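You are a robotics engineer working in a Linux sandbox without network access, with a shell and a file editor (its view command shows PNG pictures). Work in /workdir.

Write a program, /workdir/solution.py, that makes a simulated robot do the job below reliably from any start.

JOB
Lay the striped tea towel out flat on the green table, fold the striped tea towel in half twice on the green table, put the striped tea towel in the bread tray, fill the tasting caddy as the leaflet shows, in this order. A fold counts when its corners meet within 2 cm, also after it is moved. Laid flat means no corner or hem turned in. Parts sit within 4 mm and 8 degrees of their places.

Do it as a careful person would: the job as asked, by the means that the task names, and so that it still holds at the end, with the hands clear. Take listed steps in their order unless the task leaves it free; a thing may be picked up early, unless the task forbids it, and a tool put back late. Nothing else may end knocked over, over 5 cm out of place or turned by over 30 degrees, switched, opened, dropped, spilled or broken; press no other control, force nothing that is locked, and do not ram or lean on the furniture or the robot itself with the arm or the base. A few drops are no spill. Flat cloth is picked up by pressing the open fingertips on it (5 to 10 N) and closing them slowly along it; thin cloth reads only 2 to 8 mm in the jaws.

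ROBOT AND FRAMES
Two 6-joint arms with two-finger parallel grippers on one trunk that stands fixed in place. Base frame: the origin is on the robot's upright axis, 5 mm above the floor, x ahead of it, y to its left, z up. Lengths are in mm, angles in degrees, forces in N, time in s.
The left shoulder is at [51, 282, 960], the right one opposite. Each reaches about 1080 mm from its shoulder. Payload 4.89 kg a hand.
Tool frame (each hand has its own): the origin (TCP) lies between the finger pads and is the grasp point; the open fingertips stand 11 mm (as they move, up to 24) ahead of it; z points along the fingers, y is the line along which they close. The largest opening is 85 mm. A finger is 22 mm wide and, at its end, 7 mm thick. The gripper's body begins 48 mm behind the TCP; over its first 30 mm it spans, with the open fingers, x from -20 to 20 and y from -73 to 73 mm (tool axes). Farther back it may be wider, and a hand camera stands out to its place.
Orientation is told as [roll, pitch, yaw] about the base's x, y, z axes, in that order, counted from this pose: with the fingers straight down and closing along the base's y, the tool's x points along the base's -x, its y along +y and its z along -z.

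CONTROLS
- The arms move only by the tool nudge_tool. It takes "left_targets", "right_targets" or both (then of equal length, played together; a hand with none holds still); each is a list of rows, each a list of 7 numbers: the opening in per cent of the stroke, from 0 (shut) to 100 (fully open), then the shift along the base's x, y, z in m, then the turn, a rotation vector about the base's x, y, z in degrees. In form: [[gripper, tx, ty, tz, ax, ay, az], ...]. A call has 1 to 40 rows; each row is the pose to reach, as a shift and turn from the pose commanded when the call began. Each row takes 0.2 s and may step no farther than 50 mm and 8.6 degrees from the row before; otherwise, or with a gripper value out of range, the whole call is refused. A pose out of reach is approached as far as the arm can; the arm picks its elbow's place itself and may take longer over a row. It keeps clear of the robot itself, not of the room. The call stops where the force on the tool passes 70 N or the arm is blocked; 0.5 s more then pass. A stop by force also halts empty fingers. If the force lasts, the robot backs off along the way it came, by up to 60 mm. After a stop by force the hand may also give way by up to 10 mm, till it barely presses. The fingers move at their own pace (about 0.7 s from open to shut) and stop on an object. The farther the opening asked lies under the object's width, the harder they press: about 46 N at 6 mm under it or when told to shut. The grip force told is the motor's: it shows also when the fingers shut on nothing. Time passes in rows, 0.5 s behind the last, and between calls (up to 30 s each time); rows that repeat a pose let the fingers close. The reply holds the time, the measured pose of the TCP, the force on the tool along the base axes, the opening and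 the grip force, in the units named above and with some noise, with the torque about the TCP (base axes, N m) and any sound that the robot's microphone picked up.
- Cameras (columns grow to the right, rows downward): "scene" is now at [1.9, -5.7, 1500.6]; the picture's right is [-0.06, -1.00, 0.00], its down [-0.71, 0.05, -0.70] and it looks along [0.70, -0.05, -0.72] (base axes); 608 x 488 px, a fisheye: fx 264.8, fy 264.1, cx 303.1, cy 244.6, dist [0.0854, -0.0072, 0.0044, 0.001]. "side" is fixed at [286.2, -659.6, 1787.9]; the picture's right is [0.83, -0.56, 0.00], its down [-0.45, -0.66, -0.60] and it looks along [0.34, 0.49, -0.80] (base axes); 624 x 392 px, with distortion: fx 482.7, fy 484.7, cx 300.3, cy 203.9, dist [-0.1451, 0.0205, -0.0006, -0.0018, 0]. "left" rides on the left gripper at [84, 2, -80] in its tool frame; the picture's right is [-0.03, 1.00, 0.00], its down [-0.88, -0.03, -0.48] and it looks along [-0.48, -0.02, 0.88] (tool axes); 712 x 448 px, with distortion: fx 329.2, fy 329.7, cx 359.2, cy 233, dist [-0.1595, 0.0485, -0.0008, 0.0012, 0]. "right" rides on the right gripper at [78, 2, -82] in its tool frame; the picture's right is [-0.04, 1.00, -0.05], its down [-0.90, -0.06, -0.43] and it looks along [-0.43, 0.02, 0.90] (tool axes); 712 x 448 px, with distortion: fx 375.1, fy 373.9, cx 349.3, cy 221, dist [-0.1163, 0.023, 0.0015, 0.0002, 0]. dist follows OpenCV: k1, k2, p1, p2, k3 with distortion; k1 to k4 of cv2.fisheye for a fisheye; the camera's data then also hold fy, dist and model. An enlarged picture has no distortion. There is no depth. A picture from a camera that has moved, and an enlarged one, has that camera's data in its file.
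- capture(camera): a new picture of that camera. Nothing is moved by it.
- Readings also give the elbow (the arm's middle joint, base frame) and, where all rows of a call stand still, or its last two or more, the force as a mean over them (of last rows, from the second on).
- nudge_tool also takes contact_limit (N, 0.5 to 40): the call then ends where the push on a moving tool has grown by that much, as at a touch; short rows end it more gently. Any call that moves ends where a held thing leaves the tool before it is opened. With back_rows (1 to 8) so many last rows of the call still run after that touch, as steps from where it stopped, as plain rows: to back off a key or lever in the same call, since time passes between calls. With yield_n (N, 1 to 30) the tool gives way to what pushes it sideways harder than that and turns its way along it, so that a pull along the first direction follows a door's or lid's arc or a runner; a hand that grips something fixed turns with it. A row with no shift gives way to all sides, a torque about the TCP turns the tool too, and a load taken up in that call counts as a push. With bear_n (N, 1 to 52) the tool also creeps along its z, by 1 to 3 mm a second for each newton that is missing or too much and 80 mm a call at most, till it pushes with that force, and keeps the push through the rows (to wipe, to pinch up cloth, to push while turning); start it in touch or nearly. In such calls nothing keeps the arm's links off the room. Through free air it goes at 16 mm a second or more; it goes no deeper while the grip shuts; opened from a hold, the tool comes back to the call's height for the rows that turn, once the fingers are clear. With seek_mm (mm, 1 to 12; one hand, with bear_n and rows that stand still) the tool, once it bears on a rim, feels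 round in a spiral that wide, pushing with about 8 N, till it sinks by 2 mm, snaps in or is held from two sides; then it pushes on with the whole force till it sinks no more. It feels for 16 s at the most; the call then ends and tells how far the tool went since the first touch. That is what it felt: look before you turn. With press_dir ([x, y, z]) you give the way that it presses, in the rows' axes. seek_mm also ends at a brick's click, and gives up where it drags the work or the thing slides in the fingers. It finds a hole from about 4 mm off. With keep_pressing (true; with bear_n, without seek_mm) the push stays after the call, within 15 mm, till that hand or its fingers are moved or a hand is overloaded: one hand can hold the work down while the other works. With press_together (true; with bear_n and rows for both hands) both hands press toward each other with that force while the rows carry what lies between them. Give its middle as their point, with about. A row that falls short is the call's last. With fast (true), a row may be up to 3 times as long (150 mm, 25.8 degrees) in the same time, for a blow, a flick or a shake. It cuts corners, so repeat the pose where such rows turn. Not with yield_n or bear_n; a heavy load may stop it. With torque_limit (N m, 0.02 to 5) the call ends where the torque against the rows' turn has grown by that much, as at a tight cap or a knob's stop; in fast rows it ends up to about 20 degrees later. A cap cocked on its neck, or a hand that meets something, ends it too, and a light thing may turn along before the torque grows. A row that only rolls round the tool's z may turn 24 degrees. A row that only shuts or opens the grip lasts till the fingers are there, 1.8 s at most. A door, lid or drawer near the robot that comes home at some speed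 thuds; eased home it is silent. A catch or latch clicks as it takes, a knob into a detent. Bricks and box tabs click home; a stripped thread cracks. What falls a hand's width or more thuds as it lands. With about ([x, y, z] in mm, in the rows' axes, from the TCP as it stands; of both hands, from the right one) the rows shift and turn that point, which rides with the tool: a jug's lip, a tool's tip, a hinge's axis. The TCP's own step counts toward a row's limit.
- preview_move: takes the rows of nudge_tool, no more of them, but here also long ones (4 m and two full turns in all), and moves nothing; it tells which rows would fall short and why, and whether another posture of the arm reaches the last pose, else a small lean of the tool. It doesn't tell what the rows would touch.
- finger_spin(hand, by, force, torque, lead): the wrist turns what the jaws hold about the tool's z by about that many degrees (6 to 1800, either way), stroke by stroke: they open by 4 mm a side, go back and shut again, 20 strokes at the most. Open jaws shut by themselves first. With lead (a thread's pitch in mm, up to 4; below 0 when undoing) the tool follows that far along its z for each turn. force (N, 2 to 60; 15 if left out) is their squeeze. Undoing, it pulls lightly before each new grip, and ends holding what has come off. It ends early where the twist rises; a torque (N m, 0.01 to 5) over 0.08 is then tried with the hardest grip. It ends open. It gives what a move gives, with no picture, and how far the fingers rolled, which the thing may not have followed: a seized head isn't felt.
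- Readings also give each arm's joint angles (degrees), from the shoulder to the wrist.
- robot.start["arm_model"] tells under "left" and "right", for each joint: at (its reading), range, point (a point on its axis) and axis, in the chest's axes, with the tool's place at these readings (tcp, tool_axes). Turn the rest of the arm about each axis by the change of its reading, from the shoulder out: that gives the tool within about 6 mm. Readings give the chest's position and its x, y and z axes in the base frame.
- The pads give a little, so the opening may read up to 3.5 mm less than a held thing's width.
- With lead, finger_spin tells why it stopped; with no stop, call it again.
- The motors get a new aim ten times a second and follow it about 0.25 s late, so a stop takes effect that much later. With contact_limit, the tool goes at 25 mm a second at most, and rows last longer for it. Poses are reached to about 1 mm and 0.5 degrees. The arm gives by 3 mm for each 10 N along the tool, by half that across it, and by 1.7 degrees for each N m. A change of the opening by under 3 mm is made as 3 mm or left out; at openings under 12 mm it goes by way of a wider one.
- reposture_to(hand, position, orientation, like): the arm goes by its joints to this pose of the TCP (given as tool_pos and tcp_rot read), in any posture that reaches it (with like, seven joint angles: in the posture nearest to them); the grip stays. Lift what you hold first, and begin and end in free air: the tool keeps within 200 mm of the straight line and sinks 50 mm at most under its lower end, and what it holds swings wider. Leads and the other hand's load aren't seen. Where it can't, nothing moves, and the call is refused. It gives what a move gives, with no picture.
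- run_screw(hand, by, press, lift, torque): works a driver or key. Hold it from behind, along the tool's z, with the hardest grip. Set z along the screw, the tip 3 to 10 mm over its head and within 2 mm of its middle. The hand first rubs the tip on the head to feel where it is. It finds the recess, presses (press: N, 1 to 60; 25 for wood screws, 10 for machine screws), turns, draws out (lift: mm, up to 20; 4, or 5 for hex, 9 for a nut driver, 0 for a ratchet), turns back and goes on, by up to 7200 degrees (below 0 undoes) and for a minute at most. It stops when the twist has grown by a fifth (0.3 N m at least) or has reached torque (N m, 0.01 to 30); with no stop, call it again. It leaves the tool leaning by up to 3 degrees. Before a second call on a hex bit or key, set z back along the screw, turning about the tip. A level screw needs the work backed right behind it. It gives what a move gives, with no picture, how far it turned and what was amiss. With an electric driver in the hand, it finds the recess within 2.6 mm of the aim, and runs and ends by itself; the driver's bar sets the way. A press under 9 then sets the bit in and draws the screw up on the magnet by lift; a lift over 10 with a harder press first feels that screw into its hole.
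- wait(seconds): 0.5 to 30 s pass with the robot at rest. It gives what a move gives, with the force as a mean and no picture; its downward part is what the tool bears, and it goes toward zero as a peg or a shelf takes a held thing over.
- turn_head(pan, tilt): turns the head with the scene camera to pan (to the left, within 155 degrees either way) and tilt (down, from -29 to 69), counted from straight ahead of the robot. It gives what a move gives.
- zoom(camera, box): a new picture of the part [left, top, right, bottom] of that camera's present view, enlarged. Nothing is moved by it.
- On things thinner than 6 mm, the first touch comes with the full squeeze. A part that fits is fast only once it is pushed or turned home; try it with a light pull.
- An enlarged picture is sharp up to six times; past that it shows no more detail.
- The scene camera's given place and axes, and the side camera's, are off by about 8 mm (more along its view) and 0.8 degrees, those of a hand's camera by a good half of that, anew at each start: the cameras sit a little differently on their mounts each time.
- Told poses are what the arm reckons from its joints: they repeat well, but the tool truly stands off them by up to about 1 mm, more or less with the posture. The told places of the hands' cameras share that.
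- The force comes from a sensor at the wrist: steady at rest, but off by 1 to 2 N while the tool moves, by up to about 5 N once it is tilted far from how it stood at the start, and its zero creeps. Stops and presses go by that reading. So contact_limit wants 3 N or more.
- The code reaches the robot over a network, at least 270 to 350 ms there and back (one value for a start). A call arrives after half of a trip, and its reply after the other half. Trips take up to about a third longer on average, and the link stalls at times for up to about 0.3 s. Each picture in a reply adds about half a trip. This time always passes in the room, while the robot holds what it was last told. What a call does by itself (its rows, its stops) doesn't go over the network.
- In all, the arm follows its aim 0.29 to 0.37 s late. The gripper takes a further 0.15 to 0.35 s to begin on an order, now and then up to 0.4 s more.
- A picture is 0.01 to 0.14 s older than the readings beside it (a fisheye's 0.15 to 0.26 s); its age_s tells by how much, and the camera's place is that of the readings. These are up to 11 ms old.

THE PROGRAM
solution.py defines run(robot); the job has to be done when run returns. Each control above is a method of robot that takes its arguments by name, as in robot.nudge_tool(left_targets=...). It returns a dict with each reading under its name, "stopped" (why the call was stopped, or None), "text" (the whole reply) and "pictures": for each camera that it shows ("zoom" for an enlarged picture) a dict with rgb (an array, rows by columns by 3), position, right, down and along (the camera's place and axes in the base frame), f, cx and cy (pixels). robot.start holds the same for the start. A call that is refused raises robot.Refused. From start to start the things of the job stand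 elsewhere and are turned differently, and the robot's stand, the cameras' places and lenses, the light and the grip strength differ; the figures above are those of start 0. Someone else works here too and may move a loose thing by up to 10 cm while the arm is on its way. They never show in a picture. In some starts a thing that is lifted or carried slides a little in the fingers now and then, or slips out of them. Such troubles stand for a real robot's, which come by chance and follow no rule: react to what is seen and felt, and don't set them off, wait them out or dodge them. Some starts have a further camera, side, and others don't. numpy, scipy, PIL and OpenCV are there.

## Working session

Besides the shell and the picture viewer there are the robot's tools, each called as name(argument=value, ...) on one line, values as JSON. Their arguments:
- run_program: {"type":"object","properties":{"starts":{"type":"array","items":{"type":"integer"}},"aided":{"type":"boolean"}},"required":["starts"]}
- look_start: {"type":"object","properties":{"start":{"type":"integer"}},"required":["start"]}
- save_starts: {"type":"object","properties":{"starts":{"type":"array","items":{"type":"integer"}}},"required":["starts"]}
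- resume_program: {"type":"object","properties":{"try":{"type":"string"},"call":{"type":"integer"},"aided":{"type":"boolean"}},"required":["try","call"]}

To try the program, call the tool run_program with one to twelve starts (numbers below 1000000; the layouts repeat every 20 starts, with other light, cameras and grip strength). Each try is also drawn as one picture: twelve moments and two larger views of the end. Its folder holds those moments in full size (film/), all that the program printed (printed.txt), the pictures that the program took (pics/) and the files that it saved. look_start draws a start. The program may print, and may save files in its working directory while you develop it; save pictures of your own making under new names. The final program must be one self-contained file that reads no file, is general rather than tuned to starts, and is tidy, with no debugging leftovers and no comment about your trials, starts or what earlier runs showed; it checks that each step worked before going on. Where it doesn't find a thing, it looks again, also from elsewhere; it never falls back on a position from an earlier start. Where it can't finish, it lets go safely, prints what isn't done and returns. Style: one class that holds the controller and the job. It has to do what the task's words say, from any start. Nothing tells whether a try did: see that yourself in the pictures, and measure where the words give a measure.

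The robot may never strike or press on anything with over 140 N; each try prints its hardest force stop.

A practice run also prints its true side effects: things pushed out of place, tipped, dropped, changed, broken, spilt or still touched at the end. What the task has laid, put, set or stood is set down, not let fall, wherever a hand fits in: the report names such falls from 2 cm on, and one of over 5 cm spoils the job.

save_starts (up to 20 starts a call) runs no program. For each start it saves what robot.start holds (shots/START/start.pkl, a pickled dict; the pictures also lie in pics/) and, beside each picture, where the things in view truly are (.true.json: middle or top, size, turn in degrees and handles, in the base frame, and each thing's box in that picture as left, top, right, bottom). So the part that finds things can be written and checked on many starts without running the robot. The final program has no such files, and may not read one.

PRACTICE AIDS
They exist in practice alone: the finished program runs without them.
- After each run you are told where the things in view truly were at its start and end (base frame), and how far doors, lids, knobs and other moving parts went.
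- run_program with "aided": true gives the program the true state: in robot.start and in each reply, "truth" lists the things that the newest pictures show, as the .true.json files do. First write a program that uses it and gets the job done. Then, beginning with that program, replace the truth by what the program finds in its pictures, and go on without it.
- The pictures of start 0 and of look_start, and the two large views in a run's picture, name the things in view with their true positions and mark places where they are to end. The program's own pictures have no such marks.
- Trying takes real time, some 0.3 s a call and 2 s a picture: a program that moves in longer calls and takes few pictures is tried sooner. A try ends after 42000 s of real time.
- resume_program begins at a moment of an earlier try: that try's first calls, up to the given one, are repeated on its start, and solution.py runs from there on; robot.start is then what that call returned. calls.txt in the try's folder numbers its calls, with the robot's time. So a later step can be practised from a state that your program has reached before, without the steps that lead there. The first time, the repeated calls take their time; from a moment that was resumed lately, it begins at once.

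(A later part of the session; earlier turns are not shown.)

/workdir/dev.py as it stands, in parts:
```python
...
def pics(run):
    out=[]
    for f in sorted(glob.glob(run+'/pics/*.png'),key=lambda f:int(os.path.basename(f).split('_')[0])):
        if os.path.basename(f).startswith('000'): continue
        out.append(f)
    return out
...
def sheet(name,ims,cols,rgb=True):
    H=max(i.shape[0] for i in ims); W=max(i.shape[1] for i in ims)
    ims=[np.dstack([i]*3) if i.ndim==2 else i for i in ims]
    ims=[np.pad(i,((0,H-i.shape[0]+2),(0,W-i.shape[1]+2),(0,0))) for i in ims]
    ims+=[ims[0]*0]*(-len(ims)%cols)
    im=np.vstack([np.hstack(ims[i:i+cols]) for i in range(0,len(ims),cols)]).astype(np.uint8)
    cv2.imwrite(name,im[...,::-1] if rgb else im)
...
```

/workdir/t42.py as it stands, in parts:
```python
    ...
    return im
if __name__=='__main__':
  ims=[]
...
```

```bash
cd /workdir && ls runs/066_start99/pics | grep png | tr '\n' ' ' | cut -c1-3000; echo; ls runs/066_start99/pics | grep -c png; head -30 runs/066_start99/calls.txt | cut -c1-200; ls *.py *.sh
```

```text
000_left.png 000_right.png 000_scene.png 000_side.png 003_scene.png 004_zoom.png 006_left.png 008_right.png 011_left.png 012_right.png 014_left.png 016_right.png 019_left.png 020_right.png 023_left.png 024_right.png 027_left.png 028_right.png 036_left.png 042_left.png 043_right.png 046_left.png 047_right.png 050_left.png 051_right.png 055_right.png 058_right.png 069_right.png 071_right.png 083_right.png 085_right.png 096_left.png 097_right.png 099_left.png 1003_left.png 1004_right.png 100_right.png 1011_left.png 1012_right.png 1024_left.png 1025_right.png 1038_left.png 1039_right.png 103_left.png 1045_left.png 1046_right.png 104_right.png 1053_left.png 1054_right.png 1068_left.png 1069_right.png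 106_left.png 1075_left.png 1076_right.png 107_right.png 1083_left.png 1084_right.png 1099_left.png 1118_right.png 1135_left.png 1139_left.png 1140_right.png 1146_left.png 1147_right.png 1153_left.png 1154_right.png 1156_left.png 1166_left.png 1167_right.png 1173_left.png 1174_right.png 1181_left.png 1182_right.png 1189_left.png 1194_left.png 1195_right.png 1201_left.png 1202_right.png 1209_left.png 1210_right.png 1219_right.png 1222_right.png 1228_left.png 1231_right.png 1233_right.png 1235_right.png 1239_right.png 1245_right.png 1247_right.png 1249_right.png 1253_right.png 1259_right.png 125_right.png 1261_right.png 1263_right.png 1267_right.png 1273_right.png 1275_right.png 1277_right.png 1281_right.png 1287_right.png 1289_right.png 1291_right.png 1295_right.png 1302_right.png 1304_right.png 1306_right.png 1310_right.png 1316_right.png 138_right.png 151_right.png 163_right.png 183_left.png 196_left.png 215_right.png 234_left.png 254_right.png 266_right.png 284_right.png 304_left.png 324_left.png 325_right.png 332_left.png 333_right.png 350_left.png 351_right.png 357_left.png 358_right.png 364_left.png 365_right.png 382_left.png 383_right.png 390_left.png 391_right.png 404_left.png 405_right.png 412_left.png 413_right.png 430_right.png 446_left.png 447_right.png 464_right.png 483_left.png 501_right.png 505_left.png 506_right.png 523_left.png 524_right.png 530_left.png 531_right.png 539_left.png 540_right.png 553_left.png 554_right.png 560_left.png 561_right.png 578_right.png 597_right.png 614_left.png 619_left.png 620_right.png 626_left.png 627_right.png 633_left.png 634_right.png 640_left.png 641_right.png 643_left.png 653_left.png 654_right.png 656_left.png 657_right.png 664_left.png 665_right.png 677_left.png 678_right.png 685_left.png 686_right.png 693_left.png 694_right.png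 701_left.png 702_right.png 718_left.png 719_right.png 735_right.png 753_left.png 759_left.png 765_left.png 766_right.png 781_right.png 788_left.png 789_right.png 804_left.png 823_right.png 840_left.png 844_left.png 845_right.png 851_left.png 852_right.png 859_left.png 860_right.png 866_left.png 867_right.png 873_left.png 874_right.png 876_left.png 885_left.png 886_right.png 888_left.png 889_right.png 905_left.png 923_right.png 940_left.png 945_left.png 946_right.png 952_left.png 

228
1 3.2 s nudge_tool
2 4.7 s turn_head
3 5.0 s capture
4 5.5 s zoom
5 9.9 s nudge_tool
6 10.2 s capture
7 10.8 s capture
8 15.7 s nudge_tool
9 16.0 s capture
10 16.5 s capture
11 20.4 s nudge_tool
12 20.7 s capture
13 21.2 s capture
14 27.4 s nudge_tool
15 27.7 s capture
16 28.2 s capture
17 33.1 s nudge_tool
18 33.4 s capture
19 34.0 s capture
20 38.9 s nudge_tool
21 39.2 s capture
22 39.7 s capture
23 53.8 s nudge_tool
24 56.7 s nudge_tool
25 60.0 s nudge_tool
26 77.2 s nudge_tool
27 77.6 s capture
28 79.3 s nudge_tool
29 82.3 s nudge_tool
30 87.4 s nudge_tool
build.py
core.py
dev.py
dj.py
drop.py
e.py
exp.py
f0.py
f1.py
f2.py
fake.py
fimg.py
final_066.py
folds.py
lib0.py
lint.py
lint2.py
m.py
mont.py
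s.sh
solution.py
story.py
t1.py
t10.py
t11.py
t12.py
t13.py
t14.py
t15.py
t16.py
t17.py
t18.py
t19.py
t2.py
t20.py
t21.py
t22.py
t23.py
t24.py
t25.py
t26.py
t27.py
t28.py
t29.py
t3.py
t30.py
t31.py
t32.py
t33.py
t34.py
t35.py
t36.py
t37.py
t38.py
t39.py
t4.py
t40.py
t41.py
t42.py
t43.py
t44.py
t44s.py
t45.py
t5.py
t6.py
t7.py
t8.py
t9.py
up.sh
```

```bash
cd /workdir && cat mont.py; cat > sheet.py <<'EOF'
import sys,os,glob,cv2,numpy as np
# sheet.py RUN lo hi [cam] -> v/a.png
run,lo,hi=sys.argv[1],int(sys.argv[2]),int(sys.argv[3])
cam=sys.argv[4] if len(sys.argv)>4 else ''
fs=[(int(os.path.basename(f).split('_')[0]),f) for f in glob.glob(f'runs/{run}/pics/*{cam}.png')]
fs=sorted(x for x in fs if lo<=x[0]<=hi)
if len(sys.argv)<=4:
    nums={n for n,_ in fs}
    fs=[x for x in fs if not ('right' in x[1] and x[0]-1 in nums)]
W,H=356,224
cols=5 if len(fs)>12 else 3
if cols==3: W,H=534,336
ims=[]
for n,f in fs:
    im=cv2.resize(cv2.imread(f),(W,H),interpolation=cv2.INTER_AREA)
    cv2.putText(im,os.path.basename(f)[:-4],(4,16),0,0.55,(0,255,255),2)
    ims.append(im)
while len(ims)%cols: ims.append(np.zeros((H,W,3),np.uint8))
cv2.imwrite('v/a.png',np.vstack([np.hstack(ims[i:i+cols]) for i in range(0,len(ims),cols)]))
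print(len(fs))
EOF
python3 sheet.py 066_start99 90 660
```

```text
import pickle,cv2,numpy as np,json
for g in range(3):
    ims=[]
    for i in range(g*9,g*9+9):
        if i>=20: ims.append(np.zeros_like(ims[0])); continue
        s=pickle.load(open(f'shots/{i}/start.pkl','rb'))
        c=s['pictures']['side']['rgb'][...,::-1].copy()
        cv2.putText(c,str(i),(10,30),0,1,(0,0,255),2)
        ims.append(c)
        seen={}
        for cam in ('scene','side','left','right'):
            for t in json.load(open(f'shots/{i}/pics/000_{cam}.true.json'))['things']:
                seen[(t['name'],str(t.get('centre',t.get('top'))))]=t
        print('---',i)
        for k,t in seen.items():
            if 'towel' in k[0]: print(' towel',t['centre'],t['own_corners'],t['lies_open'],t['top_z'])
            elif 'table' in k[0] or ('tray' in k[0] and 'centre' in t) or 'caddy' in k[0]: print(' ',k[0],k[1],t['size'],t['yaw'])
        print('  ',[(k[0][:5],[int(x) for x in t['centre'][:2]],int(t['size'][0]),int(t['size'][2]),t['tilt']) for k,t in seen.items() if 'jar' in k[0] or 'pot' in k[0]])
    cv2.imwrite(f'v/s{g}.png',np.vstack([np.hstack(ims[k:k+3]) for k in (0,3,6)]))
46
```

View /workdir/v/a.png

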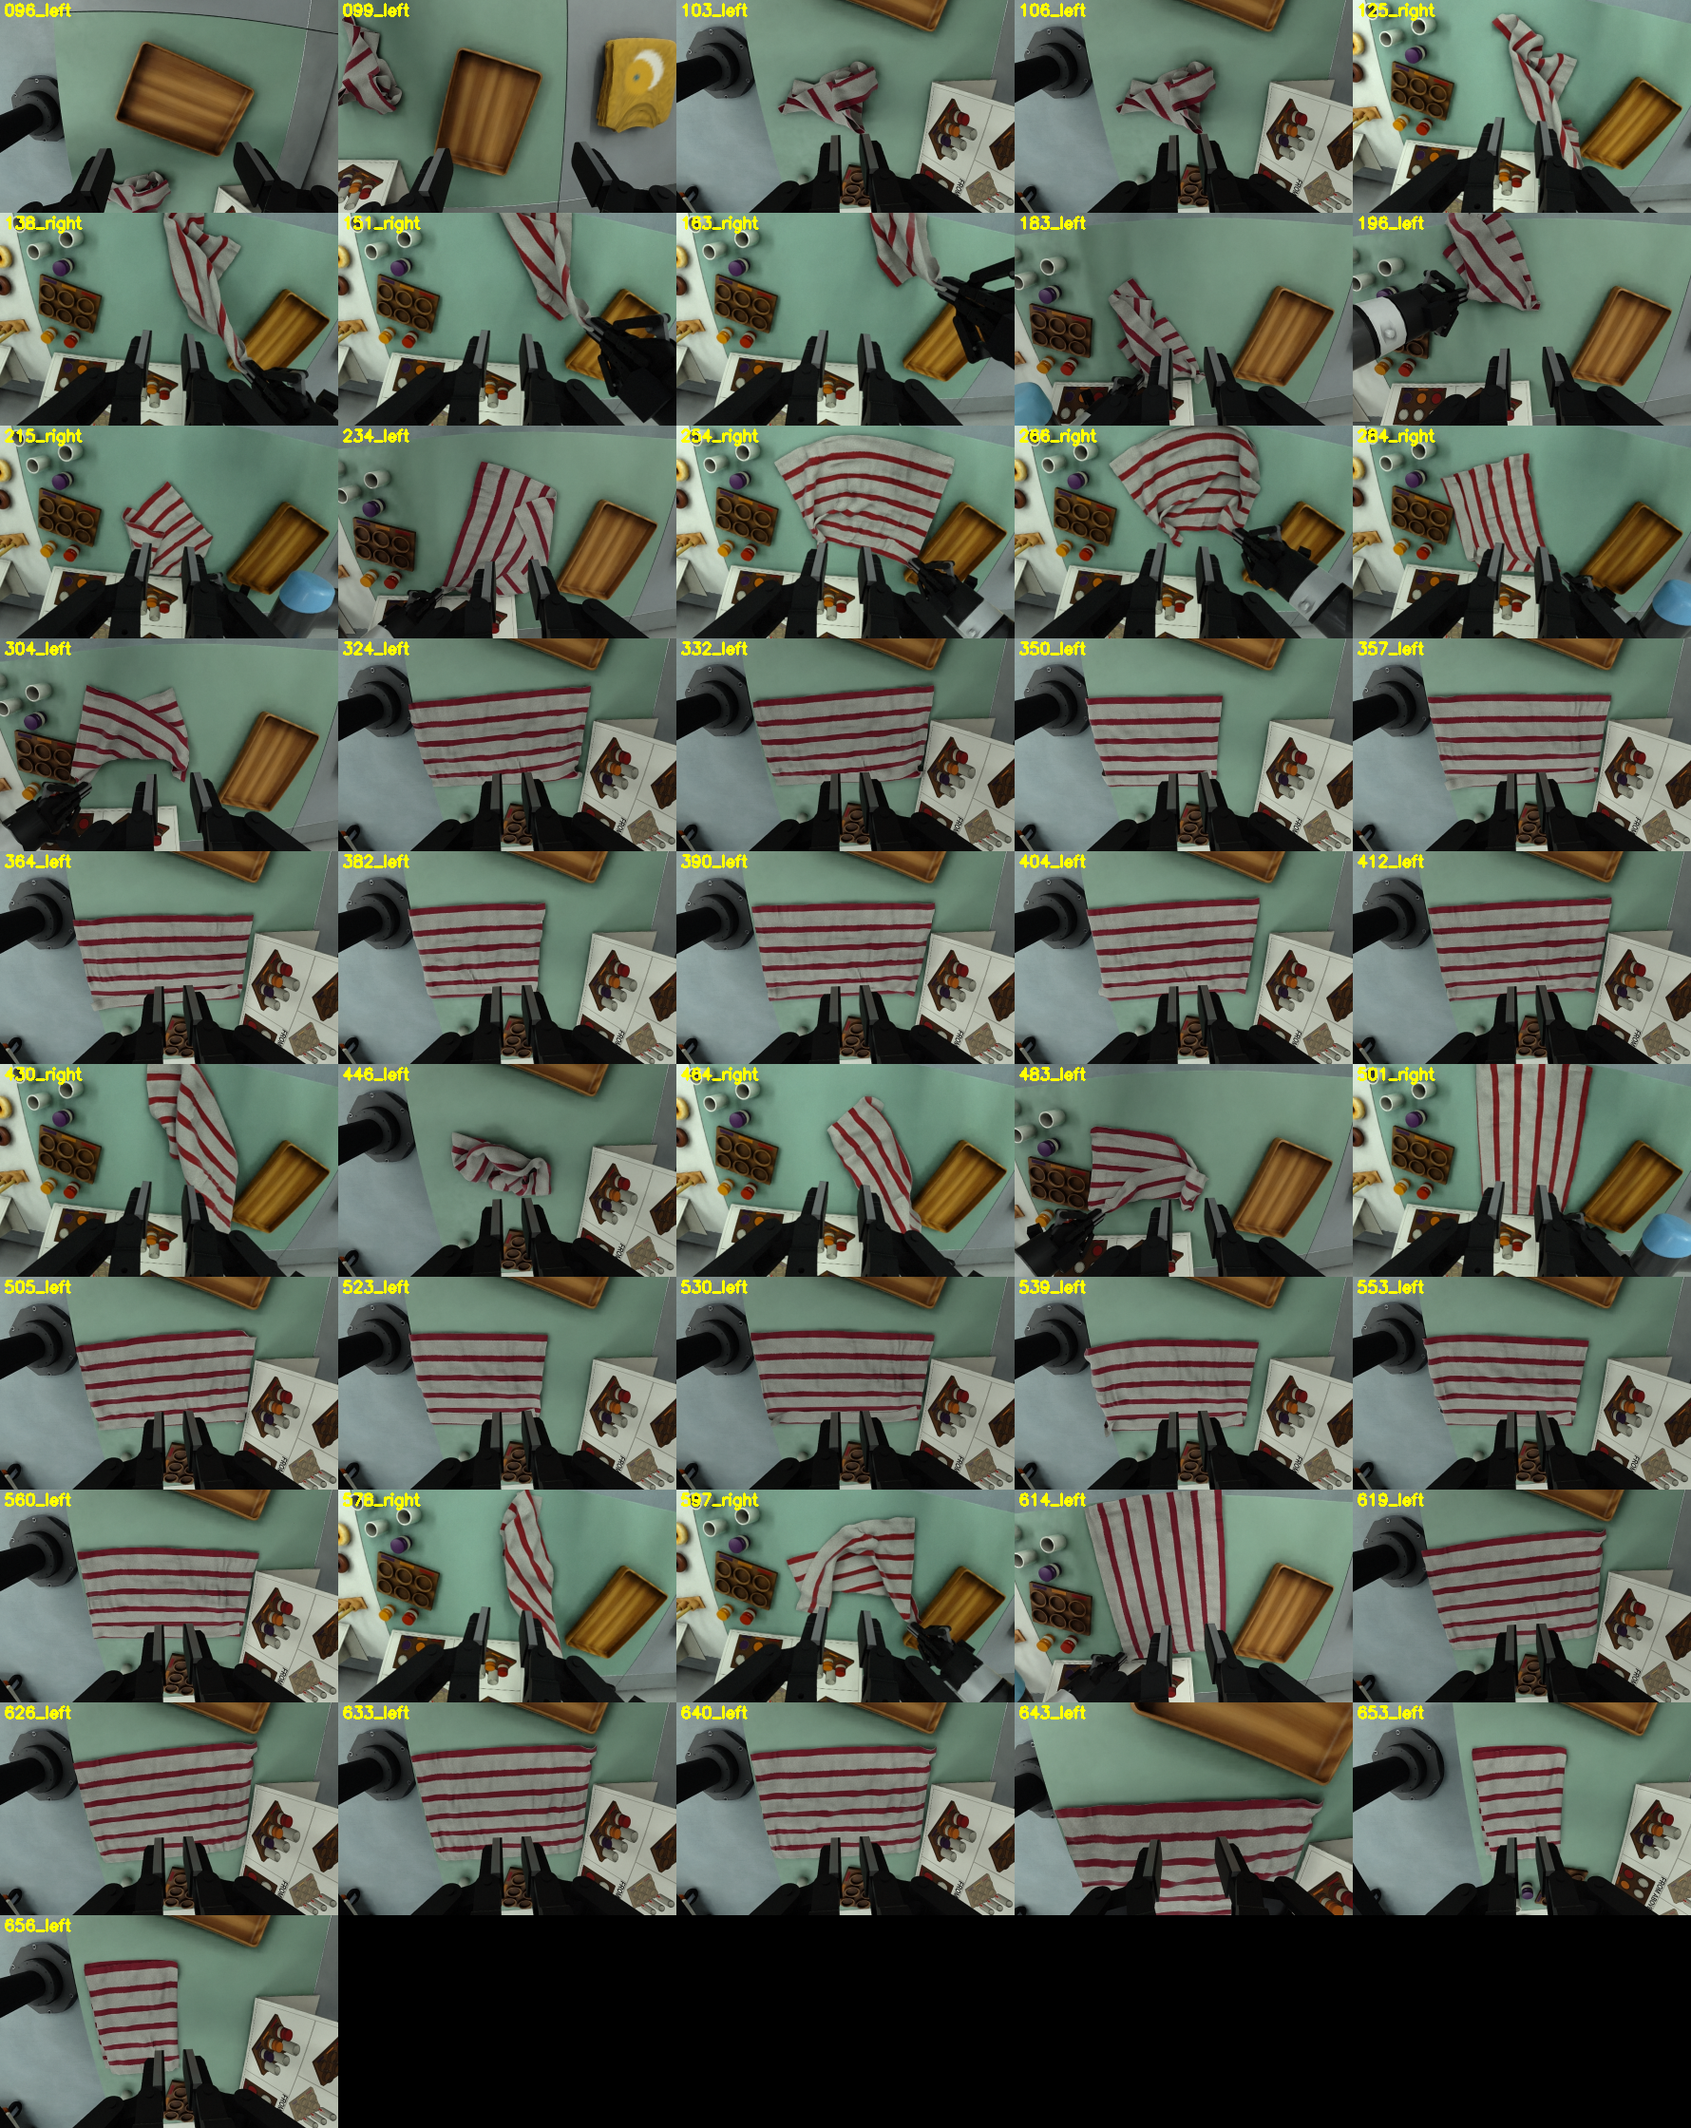

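```bash
cd /workdir && python3 sheet.py 066_start99 660 1232
```

```text
61
```

View /workdir/v/a.png

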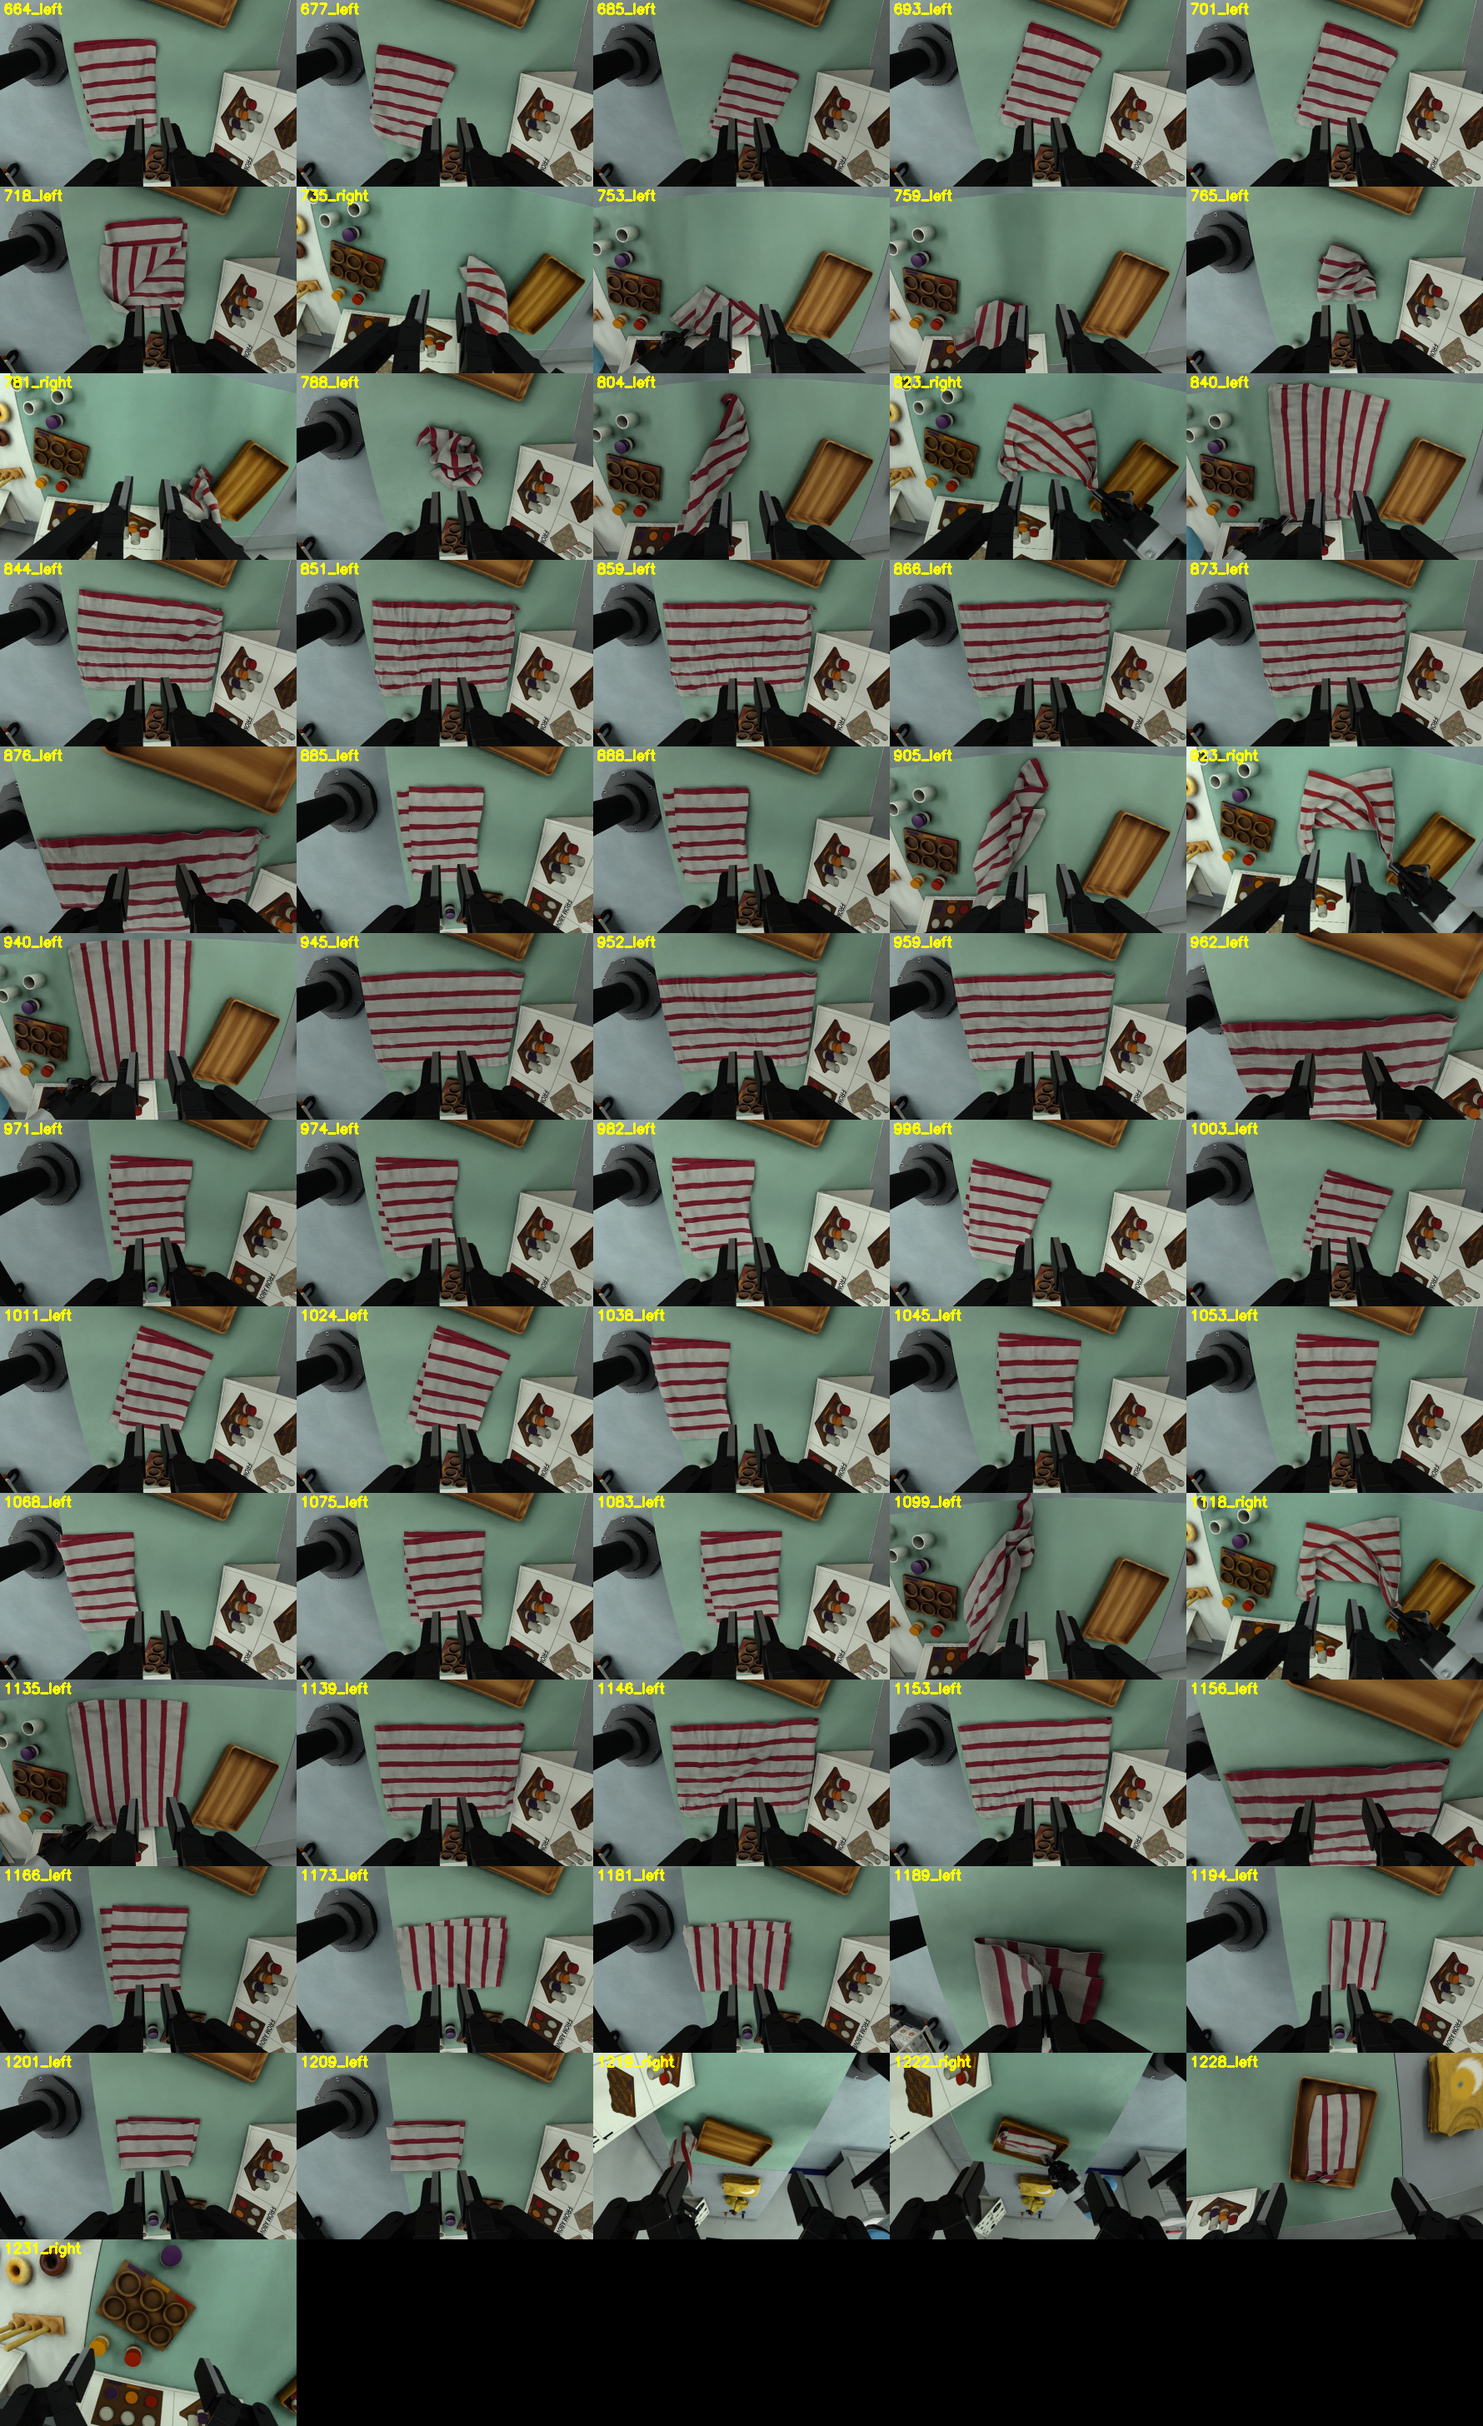

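```bash
cd /workdir && cat > keys.py <<'EOF'
import sys,os,glob,cv2,numpy as np
# keys.py NNN k0 k1 -> v/a.png : flat (L,R), fold 1, fold 2, tray, caddy
def keys(d):
    fs=sorted((int(os.path.basename(f).split('_')[0]),os.path.basename(f).split('_')[1][:-4],f) for f in glob.glob(d+'/pics/*.png'))
    have={(n,c):f for n,c,f in fs}
    singles=[n for n,c,f in fs if c=='left' and (n+1,'right') not in have]
    pairs=[n for n,c,f in fs if c=='left' and (n+1,'right') in have]
    tray,aloft,hover=singles[-1],singles[-2],singles[-3]
    flat=max(p for p in pairs if p<hover); f1=min(p for p in pairs if p>hover); f2=min(p for p in pairs if p>aloft)
    last=max(n for n,c,f in fs if c=='right')
    return [have[k] for k in ((flat,'left'),(flat+1,'right'),(f1,'left'),(f2,'left'),(tray,'left'),(last,'right'))]
if __name__=='__main__':
    ds=sorted(glob.glob(f'runs/{sys.argv[1]}_start*'),key=lambda d:int(d.split('start')[1]))[int(sys.argv[2]):int(sys.argv[3])]
    rows=[]
    for d in ds:
        row=[]
        for f,(x0,x1) in zip(keys(d),((120,590),(90,620),(170,520),(220,500),(200,520),(190,520))):
            im=cv2.imread(f)[20:350,x0:x1].copy()
            cv2.putText(im,d.split('start')[1]+':'+os.path.basename(f)[:-4],(4,20),0,0.7,(0,255,255),2)
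            row.append(im)
        rows.append(np.hstack(row))
    im=np.vstack(rows)
    cv2.imwrite('v/a.png',cv2.resize(im,None,fx=0.8,fy=0.8,interpolation=cv2.INTER_AREA))
EOF
python3 keys.py 066 0 6; cp v/a.png v/b.png; python3 keys.py 066 6 12
```

```text
(no output)
```

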